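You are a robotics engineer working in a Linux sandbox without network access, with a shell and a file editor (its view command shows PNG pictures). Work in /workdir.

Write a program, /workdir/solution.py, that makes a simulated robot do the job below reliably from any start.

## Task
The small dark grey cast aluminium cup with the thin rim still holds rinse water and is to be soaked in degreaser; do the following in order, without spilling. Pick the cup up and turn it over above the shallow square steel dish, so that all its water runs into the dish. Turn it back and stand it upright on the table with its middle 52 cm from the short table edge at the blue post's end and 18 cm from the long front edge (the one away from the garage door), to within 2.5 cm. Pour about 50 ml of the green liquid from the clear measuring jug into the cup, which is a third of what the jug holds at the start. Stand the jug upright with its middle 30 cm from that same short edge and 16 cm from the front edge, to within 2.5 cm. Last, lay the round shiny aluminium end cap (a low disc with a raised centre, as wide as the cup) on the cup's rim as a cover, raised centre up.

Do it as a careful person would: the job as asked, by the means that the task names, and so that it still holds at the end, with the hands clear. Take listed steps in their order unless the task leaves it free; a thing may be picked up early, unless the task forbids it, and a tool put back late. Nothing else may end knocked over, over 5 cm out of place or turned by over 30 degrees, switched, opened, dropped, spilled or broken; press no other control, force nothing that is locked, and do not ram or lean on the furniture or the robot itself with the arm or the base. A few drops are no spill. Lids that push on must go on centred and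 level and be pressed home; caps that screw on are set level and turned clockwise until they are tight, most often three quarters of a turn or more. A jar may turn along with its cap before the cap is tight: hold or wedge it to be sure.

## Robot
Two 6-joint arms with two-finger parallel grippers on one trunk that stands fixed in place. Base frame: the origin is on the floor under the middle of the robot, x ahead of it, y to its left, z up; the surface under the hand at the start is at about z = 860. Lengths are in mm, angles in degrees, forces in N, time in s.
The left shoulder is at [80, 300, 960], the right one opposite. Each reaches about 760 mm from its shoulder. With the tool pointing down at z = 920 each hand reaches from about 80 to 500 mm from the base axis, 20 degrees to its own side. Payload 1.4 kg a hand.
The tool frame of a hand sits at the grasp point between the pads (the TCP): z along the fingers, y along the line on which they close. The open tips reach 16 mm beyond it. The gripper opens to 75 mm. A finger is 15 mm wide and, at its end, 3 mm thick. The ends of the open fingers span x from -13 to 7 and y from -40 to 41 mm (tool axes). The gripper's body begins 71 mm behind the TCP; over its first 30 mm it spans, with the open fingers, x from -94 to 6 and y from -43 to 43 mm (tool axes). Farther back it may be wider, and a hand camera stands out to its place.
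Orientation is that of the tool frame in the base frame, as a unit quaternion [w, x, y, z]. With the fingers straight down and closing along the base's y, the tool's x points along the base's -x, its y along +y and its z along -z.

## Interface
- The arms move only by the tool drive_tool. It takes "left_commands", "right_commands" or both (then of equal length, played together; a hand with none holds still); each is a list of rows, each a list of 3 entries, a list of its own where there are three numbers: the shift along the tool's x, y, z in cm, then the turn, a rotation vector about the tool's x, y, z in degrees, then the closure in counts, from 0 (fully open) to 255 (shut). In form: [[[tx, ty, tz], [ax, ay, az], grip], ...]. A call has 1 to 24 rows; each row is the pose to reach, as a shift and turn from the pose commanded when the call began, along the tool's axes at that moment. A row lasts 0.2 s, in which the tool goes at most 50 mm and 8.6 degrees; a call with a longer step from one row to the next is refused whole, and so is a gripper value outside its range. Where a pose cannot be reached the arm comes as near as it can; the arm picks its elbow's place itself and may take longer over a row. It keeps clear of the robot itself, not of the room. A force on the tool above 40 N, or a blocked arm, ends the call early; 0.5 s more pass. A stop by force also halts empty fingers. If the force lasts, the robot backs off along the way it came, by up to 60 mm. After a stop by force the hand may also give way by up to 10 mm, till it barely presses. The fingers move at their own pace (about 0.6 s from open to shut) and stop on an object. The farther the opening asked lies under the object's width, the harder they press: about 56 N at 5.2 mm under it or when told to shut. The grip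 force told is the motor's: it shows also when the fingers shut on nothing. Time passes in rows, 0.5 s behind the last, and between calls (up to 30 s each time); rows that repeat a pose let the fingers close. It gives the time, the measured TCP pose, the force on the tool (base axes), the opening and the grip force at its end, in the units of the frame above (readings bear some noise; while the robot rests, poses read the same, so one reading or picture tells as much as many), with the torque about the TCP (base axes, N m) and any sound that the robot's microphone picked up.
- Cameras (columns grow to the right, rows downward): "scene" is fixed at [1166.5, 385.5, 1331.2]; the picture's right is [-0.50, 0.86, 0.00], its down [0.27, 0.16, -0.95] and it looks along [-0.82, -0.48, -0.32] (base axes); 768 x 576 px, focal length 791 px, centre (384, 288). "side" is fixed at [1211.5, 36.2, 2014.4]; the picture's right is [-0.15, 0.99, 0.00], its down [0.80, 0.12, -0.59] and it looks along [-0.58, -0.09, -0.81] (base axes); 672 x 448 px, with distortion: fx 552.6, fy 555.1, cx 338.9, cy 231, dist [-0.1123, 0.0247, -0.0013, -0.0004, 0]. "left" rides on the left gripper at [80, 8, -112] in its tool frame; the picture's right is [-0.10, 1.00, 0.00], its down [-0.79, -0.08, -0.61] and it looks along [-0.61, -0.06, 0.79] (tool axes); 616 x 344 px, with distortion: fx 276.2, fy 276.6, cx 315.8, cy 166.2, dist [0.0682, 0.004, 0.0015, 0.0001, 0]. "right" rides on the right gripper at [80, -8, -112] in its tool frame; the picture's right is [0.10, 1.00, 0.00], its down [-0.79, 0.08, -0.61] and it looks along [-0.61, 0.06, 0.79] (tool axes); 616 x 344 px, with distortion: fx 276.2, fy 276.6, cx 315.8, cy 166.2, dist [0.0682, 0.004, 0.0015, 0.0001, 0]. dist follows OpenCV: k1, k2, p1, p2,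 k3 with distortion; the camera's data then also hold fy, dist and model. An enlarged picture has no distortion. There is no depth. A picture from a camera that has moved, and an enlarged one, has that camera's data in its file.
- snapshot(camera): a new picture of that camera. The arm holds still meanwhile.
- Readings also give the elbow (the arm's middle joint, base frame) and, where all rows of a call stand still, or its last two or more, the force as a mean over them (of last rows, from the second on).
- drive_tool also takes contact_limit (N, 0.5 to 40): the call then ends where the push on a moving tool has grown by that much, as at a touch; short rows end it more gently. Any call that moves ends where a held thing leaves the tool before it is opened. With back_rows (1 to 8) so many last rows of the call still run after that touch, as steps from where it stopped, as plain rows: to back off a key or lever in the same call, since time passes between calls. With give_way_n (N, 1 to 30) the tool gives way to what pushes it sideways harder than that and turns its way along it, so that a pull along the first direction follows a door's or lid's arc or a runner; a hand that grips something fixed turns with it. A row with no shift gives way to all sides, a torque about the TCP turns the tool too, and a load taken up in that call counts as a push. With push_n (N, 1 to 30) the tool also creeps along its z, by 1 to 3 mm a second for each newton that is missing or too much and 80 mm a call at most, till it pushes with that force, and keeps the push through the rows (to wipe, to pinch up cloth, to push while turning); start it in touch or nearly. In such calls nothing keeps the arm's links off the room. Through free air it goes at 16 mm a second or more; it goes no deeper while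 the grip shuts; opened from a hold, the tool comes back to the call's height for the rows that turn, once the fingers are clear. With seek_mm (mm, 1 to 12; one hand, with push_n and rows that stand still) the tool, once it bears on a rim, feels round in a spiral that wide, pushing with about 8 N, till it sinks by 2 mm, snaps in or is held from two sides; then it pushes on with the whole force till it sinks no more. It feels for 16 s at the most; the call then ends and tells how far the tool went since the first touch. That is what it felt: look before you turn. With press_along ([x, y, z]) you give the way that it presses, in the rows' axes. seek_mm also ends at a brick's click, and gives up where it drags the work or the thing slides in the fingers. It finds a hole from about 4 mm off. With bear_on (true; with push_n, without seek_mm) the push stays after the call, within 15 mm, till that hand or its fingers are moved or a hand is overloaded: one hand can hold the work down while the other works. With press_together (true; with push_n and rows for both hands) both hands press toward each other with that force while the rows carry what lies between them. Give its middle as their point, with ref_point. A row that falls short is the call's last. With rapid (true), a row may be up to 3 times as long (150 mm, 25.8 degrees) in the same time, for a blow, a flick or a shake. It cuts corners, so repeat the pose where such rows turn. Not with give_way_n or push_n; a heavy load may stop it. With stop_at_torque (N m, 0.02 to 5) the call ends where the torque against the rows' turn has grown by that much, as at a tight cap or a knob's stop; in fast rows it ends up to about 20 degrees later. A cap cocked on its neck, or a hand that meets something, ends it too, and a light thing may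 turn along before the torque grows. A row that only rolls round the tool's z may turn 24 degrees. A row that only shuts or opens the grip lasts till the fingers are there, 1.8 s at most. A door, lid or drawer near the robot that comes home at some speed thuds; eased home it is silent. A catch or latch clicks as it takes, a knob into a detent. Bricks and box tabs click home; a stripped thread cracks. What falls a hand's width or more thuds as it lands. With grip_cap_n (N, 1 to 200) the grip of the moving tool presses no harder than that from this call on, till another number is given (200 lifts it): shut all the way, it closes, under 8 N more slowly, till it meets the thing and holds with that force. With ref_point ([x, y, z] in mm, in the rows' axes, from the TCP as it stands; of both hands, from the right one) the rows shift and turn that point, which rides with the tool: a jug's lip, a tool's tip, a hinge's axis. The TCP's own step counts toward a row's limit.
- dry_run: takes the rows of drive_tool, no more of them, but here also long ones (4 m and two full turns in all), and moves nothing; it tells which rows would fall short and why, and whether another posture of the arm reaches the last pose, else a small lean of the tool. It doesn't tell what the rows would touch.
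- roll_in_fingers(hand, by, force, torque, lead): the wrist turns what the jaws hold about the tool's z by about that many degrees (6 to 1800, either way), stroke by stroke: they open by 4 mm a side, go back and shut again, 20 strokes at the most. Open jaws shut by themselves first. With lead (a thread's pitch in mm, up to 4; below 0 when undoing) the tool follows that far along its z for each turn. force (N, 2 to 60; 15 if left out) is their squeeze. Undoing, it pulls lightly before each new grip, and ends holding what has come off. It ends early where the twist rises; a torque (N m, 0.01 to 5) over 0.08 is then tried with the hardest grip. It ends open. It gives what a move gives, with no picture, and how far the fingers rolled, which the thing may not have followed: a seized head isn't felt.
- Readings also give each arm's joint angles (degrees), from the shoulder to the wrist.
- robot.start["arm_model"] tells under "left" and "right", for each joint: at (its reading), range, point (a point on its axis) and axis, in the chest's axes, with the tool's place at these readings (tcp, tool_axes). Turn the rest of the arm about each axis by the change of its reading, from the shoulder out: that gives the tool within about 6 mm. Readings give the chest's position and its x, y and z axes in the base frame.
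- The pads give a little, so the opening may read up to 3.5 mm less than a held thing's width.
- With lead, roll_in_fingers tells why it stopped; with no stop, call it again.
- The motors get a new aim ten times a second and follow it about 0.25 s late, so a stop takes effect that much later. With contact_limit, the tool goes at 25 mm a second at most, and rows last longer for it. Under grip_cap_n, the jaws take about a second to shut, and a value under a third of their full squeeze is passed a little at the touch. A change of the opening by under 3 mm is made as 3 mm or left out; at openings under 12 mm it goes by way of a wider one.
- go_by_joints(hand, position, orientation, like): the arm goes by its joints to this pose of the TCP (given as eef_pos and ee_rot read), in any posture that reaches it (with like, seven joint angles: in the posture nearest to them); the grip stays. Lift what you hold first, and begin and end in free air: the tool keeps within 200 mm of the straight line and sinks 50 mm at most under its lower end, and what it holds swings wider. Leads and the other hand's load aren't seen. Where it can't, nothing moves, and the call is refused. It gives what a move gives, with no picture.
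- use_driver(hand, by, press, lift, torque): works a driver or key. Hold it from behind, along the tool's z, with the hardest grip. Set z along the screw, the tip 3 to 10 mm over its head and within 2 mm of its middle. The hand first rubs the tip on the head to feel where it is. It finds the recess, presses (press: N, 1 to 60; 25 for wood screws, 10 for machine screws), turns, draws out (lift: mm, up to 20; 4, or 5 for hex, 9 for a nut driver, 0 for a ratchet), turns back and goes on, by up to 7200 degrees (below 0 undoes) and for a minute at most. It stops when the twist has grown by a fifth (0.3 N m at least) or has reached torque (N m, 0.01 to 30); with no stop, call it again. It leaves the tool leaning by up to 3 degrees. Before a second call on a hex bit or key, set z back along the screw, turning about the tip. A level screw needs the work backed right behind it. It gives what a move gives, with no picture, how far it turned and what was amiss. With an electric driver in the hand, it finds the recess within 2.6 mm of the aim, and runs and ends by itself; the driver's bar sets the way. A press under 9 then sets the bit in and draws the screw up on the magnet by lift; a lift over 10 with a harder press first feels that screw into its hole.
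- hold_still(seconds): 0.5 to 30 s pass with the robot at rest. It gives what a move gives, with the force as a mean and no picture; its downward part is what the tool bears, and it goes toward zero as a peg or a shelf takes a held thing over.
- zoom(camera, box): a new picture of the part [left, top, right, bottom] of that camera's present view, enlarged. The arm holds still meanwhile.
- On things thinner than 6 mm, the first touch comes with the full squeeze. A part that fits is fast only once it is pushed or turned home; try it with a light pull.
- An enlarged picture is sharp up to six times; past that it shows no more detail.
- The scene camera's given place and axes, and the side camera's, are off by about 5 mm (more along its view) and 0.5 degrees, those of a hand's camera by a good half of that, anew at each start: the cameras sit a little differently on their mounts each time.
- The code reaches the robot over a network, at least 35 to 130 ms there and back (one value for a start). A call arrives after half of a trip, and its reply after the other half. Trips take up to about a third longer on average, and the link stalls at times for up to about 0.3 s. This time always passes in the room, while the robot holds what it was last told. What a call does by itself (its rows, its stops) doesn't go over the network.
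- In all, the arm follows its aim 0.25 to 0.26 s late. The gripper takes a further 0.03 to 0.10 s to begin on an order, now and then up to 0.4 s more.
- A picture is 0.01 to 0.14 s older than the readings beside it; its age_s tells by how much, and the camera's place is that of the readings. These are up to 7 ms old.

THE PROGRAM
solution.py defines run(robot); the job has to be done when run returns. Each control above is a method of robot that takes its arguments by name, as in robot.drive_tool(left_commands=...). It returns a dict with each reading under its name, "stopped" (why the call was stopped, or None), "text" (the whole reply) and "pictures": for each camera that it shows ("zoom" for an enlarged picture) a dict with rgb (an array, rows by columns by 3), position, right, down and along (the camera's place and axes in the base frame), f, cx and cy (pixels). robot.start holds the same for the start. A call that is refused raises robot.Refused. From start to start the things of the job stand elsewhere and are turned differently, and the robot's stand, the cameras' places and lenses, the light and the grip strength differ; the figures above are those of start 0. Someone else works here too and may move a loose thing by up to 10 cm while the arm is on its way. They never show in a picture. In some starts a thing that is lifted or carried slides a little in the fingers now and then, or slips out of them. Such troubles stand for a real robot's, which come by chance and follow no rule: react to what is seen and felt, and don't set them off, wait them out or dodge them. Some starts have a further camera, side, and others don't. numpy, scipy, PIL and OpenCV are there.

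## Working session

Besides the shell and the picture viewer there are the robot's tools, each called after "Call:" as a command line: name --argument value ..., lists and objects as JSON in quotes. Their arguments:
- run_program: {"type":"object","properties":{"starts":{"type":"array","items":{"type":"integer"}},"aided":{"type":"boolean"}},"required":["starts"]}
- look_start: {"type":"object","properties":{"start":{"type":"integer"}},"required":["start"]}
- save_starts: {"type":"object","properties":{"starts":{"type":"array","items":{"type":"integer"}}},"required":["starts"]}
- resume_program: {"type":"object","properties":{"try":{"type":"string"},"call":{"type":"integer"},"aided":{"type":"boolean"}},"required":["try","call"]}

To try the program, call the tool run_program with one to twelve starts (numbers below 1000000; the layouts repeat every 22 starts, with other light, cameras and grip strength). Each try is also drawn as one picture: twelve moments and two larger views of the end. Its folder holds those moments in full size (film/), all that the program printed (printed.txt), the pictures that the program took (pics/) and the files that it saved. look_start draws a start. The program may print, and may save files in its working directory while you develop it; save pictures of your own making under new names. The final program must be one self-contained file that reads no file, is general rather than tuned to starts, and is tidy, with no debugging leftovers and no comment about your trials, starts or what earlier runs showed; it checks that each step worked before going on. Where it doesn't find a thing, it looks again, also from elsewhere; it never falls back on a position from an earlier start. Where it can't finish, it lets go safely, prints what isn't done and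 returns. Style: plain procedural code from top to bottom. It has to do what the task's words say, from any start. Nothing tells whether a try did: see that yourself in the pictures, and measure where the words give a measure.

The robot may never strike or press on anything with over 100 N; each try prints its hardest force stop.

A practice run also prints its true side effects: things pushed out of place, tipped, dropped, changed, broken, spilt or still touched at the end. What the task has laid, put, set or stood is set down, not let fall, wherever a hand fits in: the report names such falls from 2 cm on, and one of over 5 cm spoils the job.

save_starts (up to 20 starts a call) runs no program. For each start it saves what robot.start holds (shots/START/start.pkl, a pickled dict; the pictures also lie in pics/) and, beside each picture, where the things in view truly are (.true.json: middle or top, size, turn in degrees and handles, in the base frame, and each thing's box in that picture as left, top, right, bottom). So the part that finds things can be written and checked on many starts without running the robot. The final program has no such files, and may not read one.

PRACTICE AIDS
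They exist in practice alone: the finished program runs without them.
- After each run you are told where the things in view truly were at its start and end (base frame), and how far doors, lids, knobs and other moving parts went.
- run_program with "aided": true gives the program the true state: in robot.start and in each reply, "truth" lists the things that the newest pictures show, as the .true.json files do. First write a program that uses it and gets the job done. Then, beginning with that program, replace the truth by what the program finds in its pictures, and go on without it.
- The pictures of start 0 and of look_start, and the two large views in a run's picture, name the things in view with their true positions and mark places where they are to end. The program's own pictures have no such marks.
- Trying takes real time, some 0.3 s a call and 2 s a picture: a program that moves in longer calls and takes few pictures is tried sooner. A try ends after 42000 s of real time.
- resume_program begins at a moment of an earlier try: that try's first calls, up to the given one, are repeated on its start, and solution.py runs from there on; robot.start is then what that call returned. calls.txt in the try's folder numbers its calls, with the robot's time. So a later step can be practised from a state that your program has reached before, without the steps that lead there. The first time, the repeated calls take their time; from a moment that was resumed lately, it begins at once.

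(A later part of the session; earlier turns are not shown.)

View /tmp/z.png

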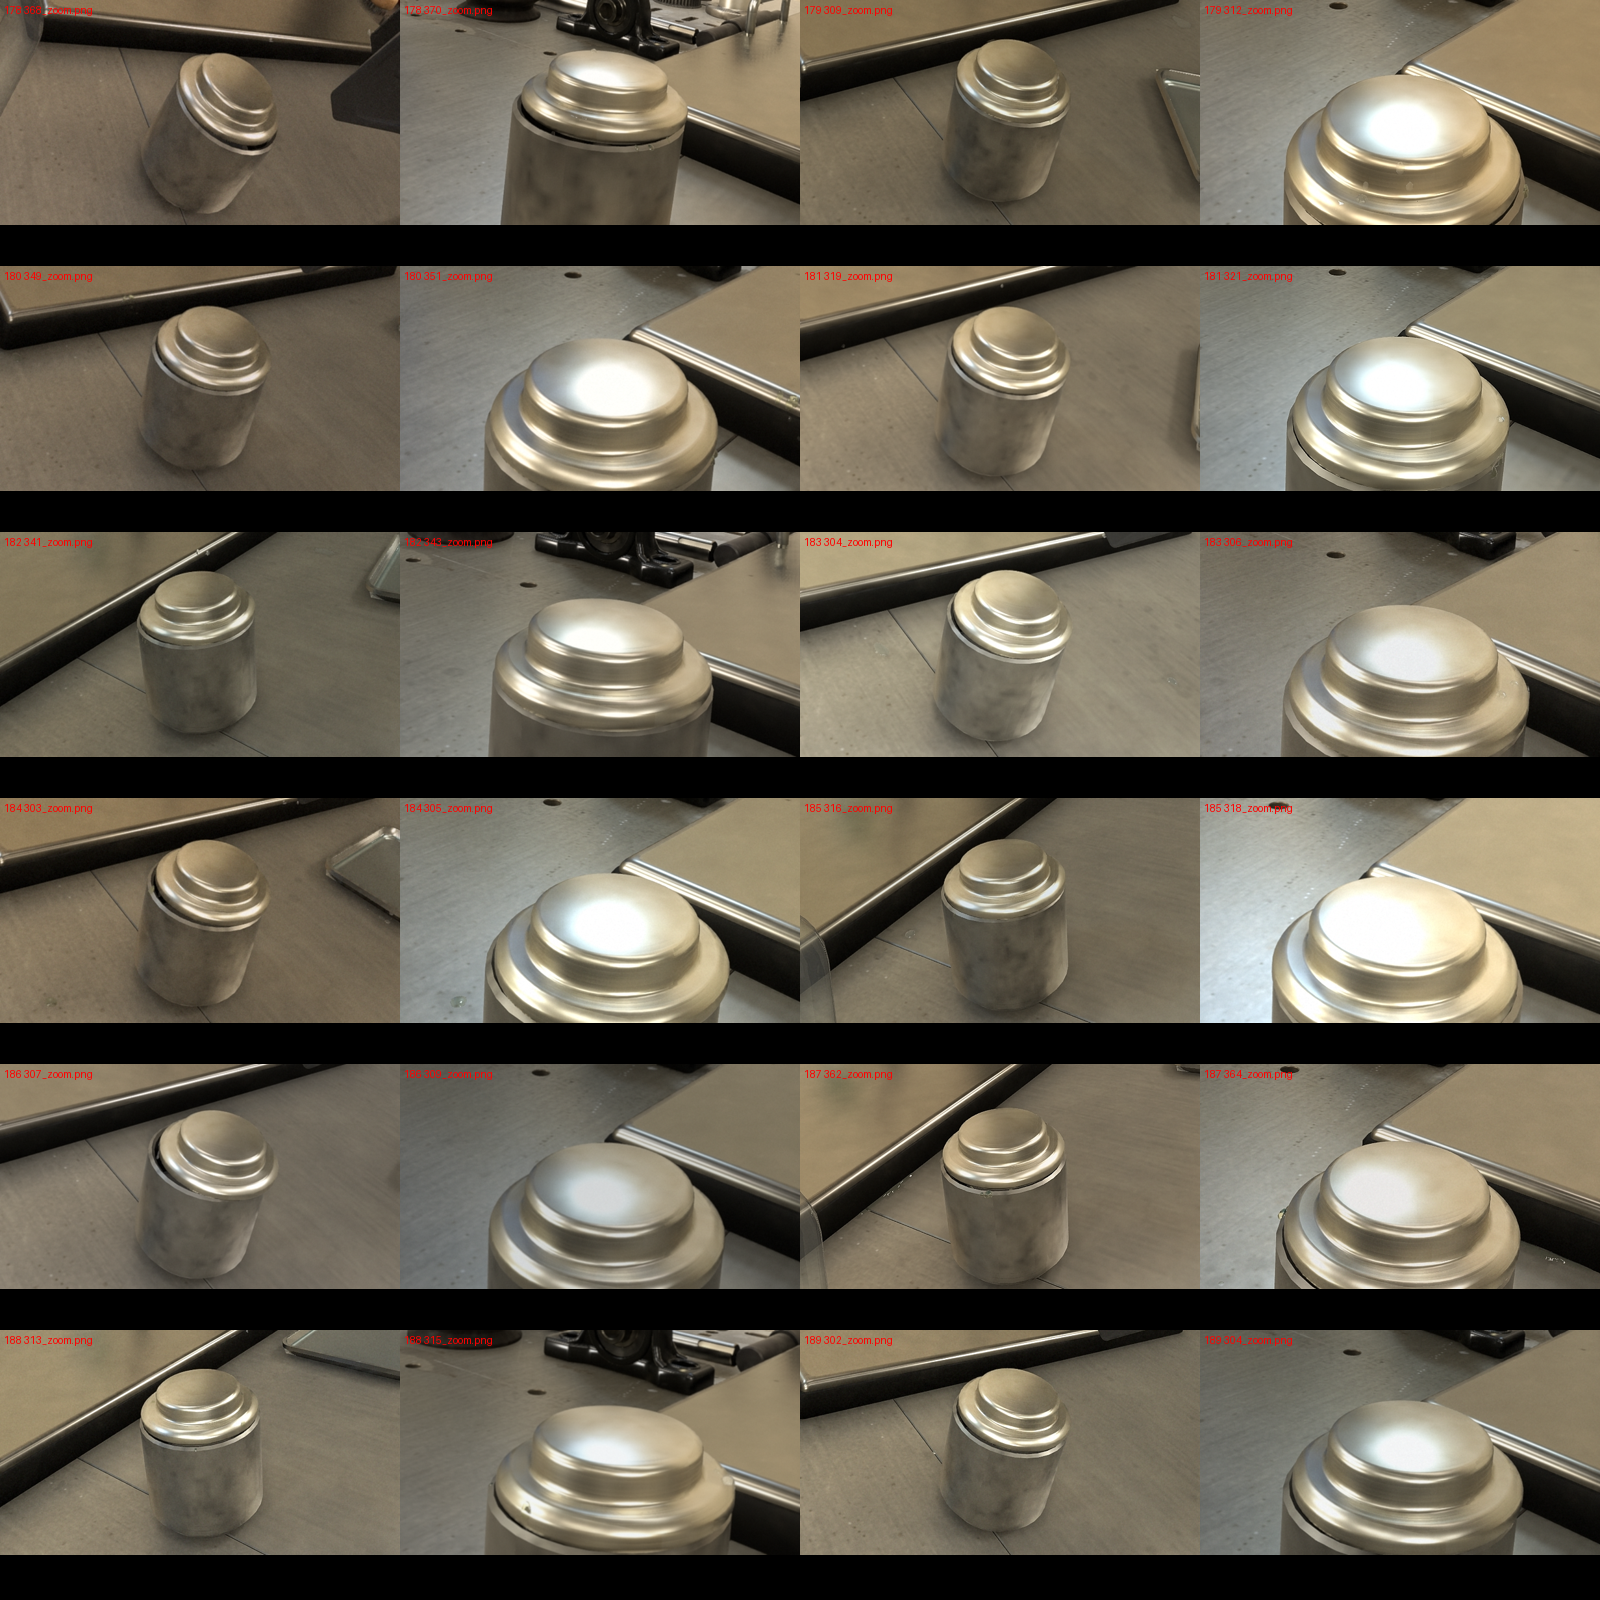

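View /tmp/e0.png

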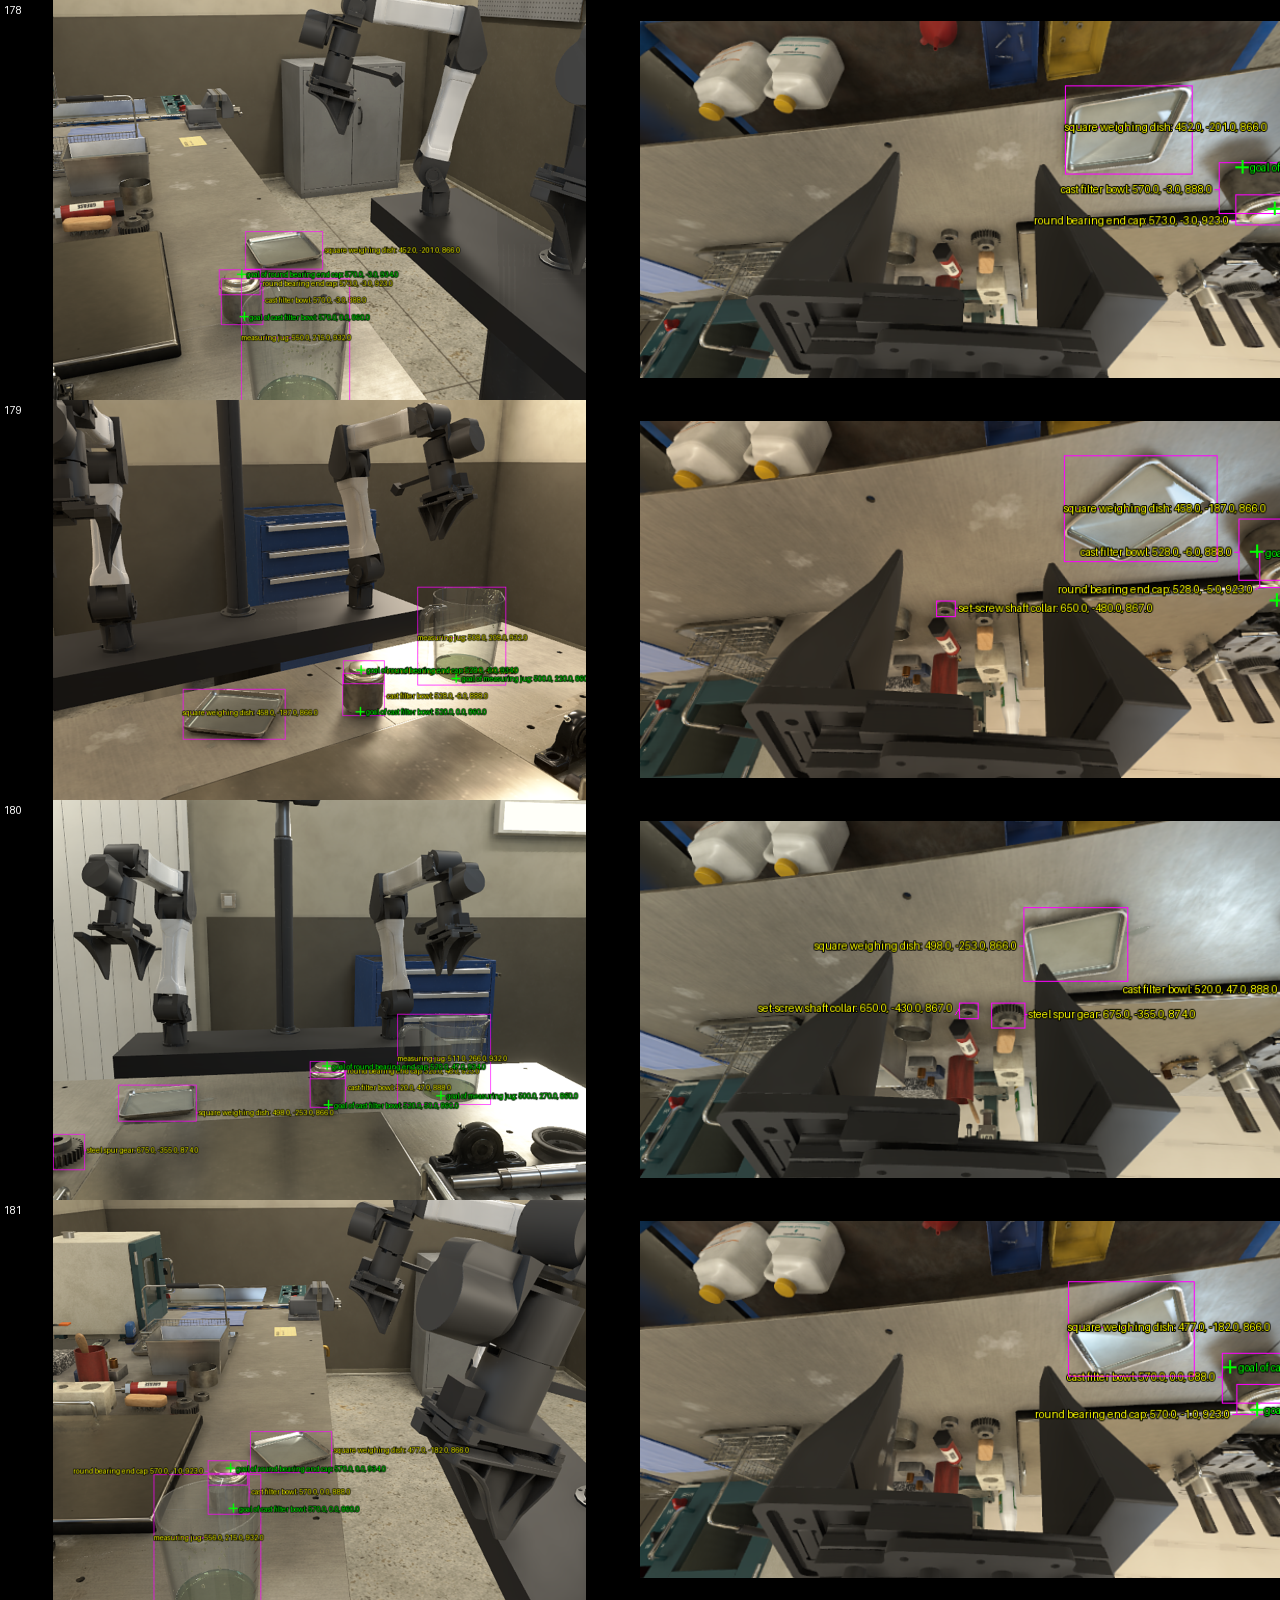

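View /tmp/e1.png

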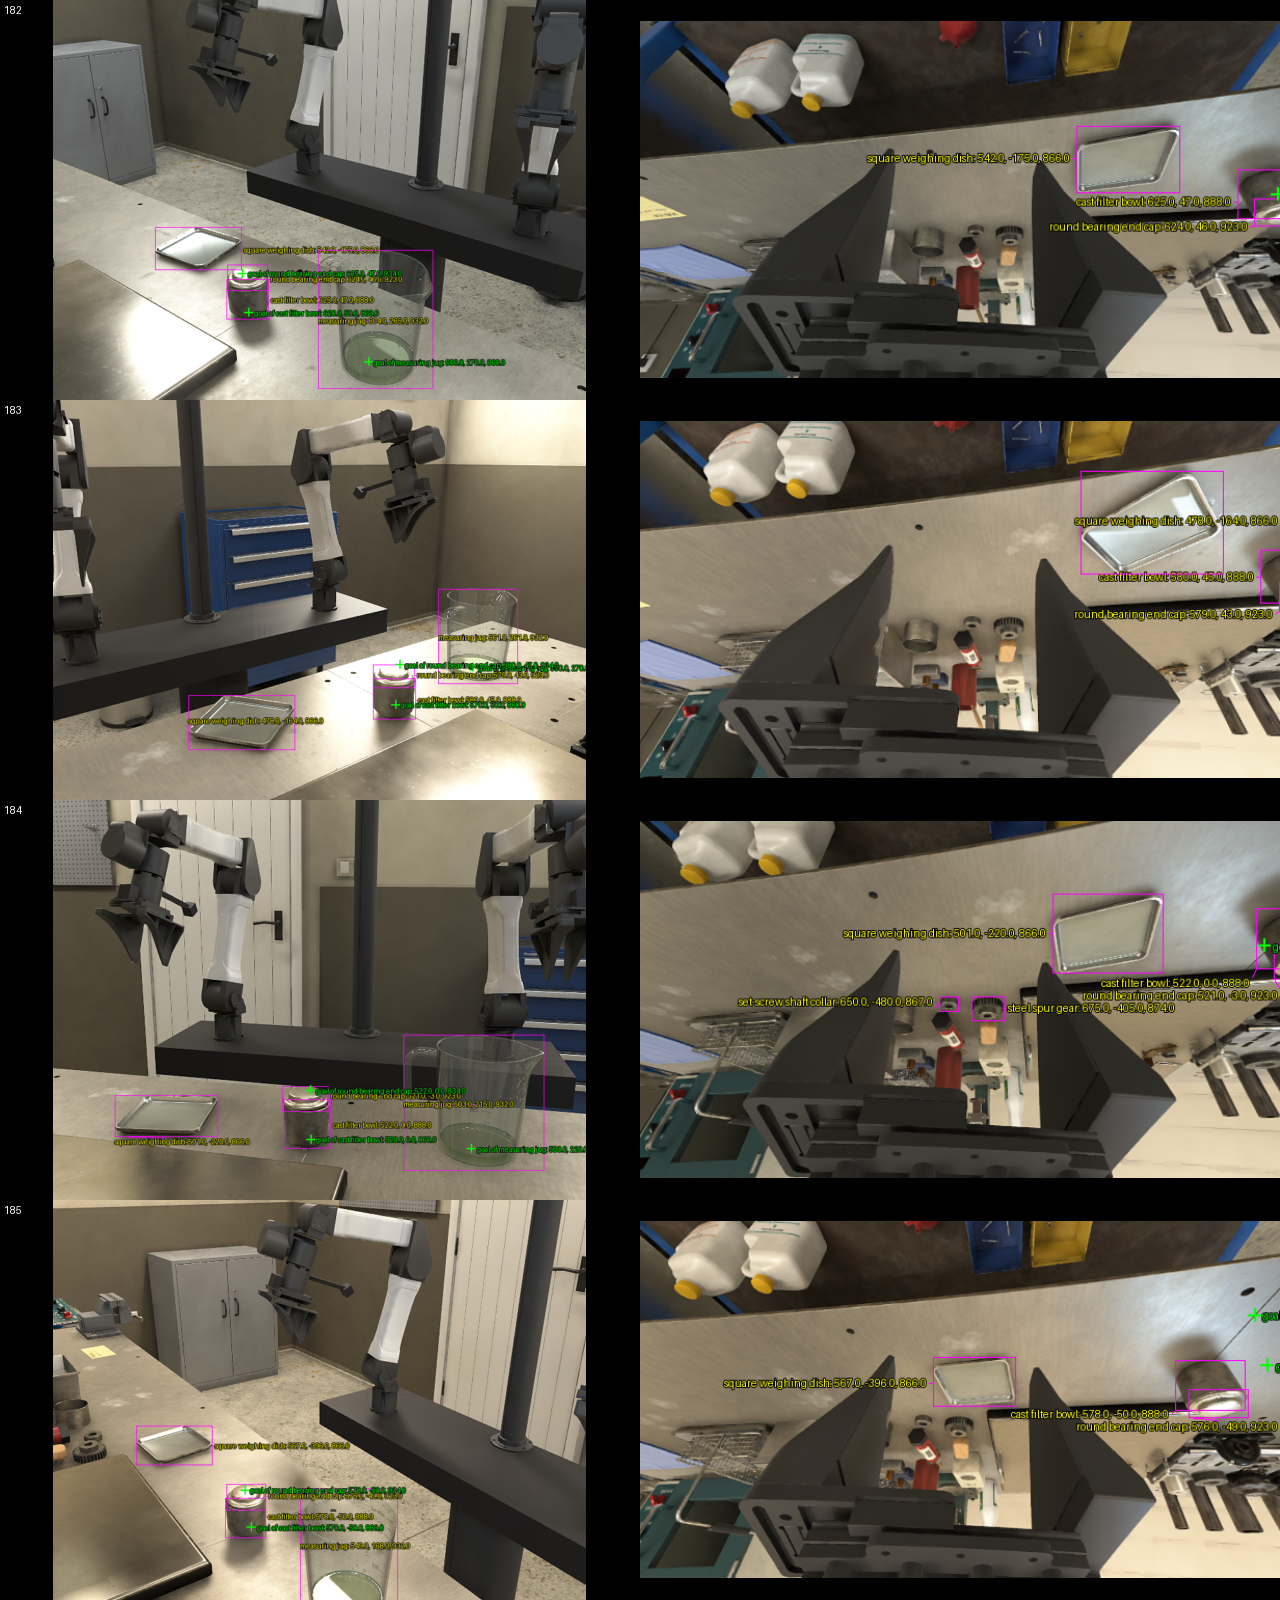

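View /tmp/e2.png

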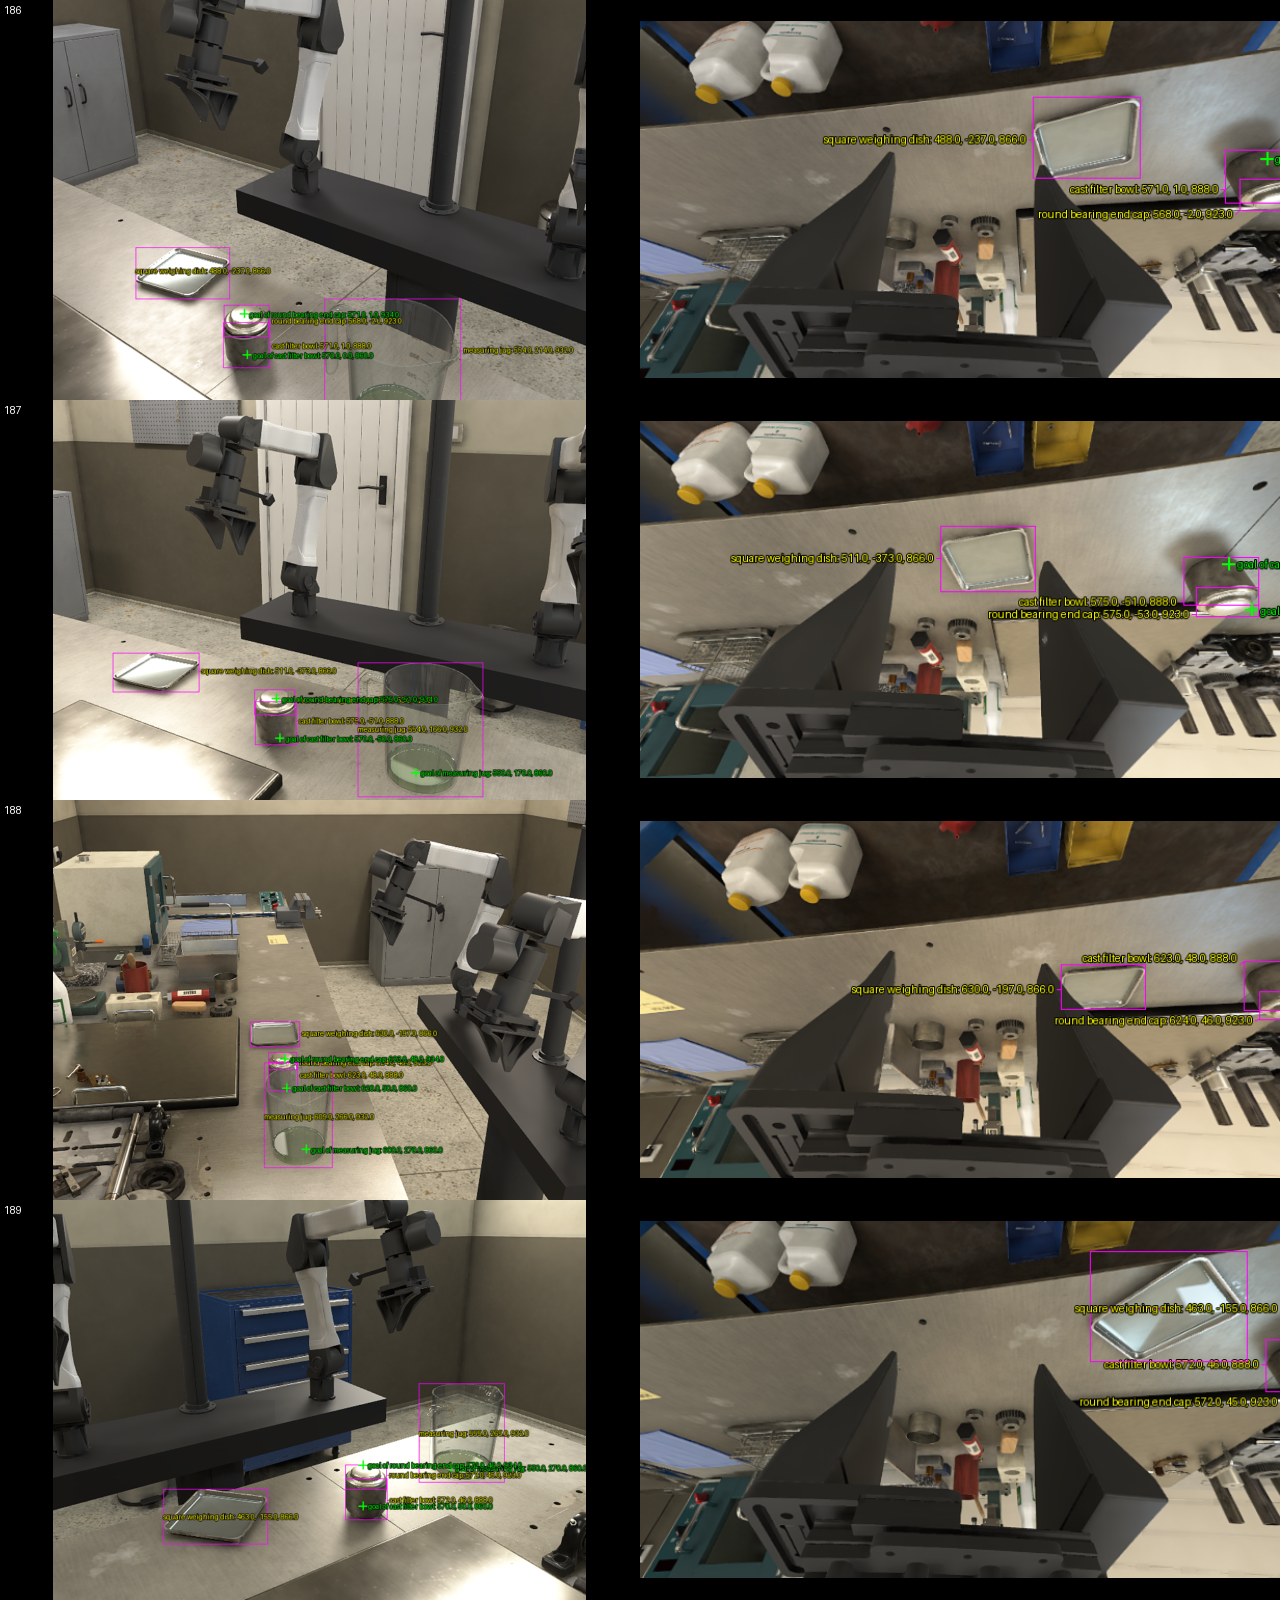

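```bash
cd /workdir; python -c "import solution; print(callable(solution.run))"; grep -nE "^(import|from) " solution.py; echo "--- leftovers:"; grep -niE "\bopen\(|pickle|imwrite|imread|truth|np\.(save|load)|debug|todo|start [0-9]+|hook" solution.py; echo "--- prints:"; grep -n "print(" solution.py; wc -l solution.py
```

```text
True
8:import itertools
9:from contextlib import suppress
11:import cv2
12:import numpy as np
13:from scipy.ndimage import maximum_filter
14:from scipy.spatial import KDTree
15:from scipy.spatial.transform import Rotation
--- leftovers:
--- prints:
1599:        print("The level in the cup cannot be seen, so the amount is only reckoned from the jug's tilt.")
1725:            print(f"Trouble: {trouble}.")
1756:            print("Not done:", ", ".join(words for words, _ in steps[number:]) + ".")
1758:    print(f"Done. The cup holds about {progress['poured']:.0f} ml.")
1758 solution.py
```

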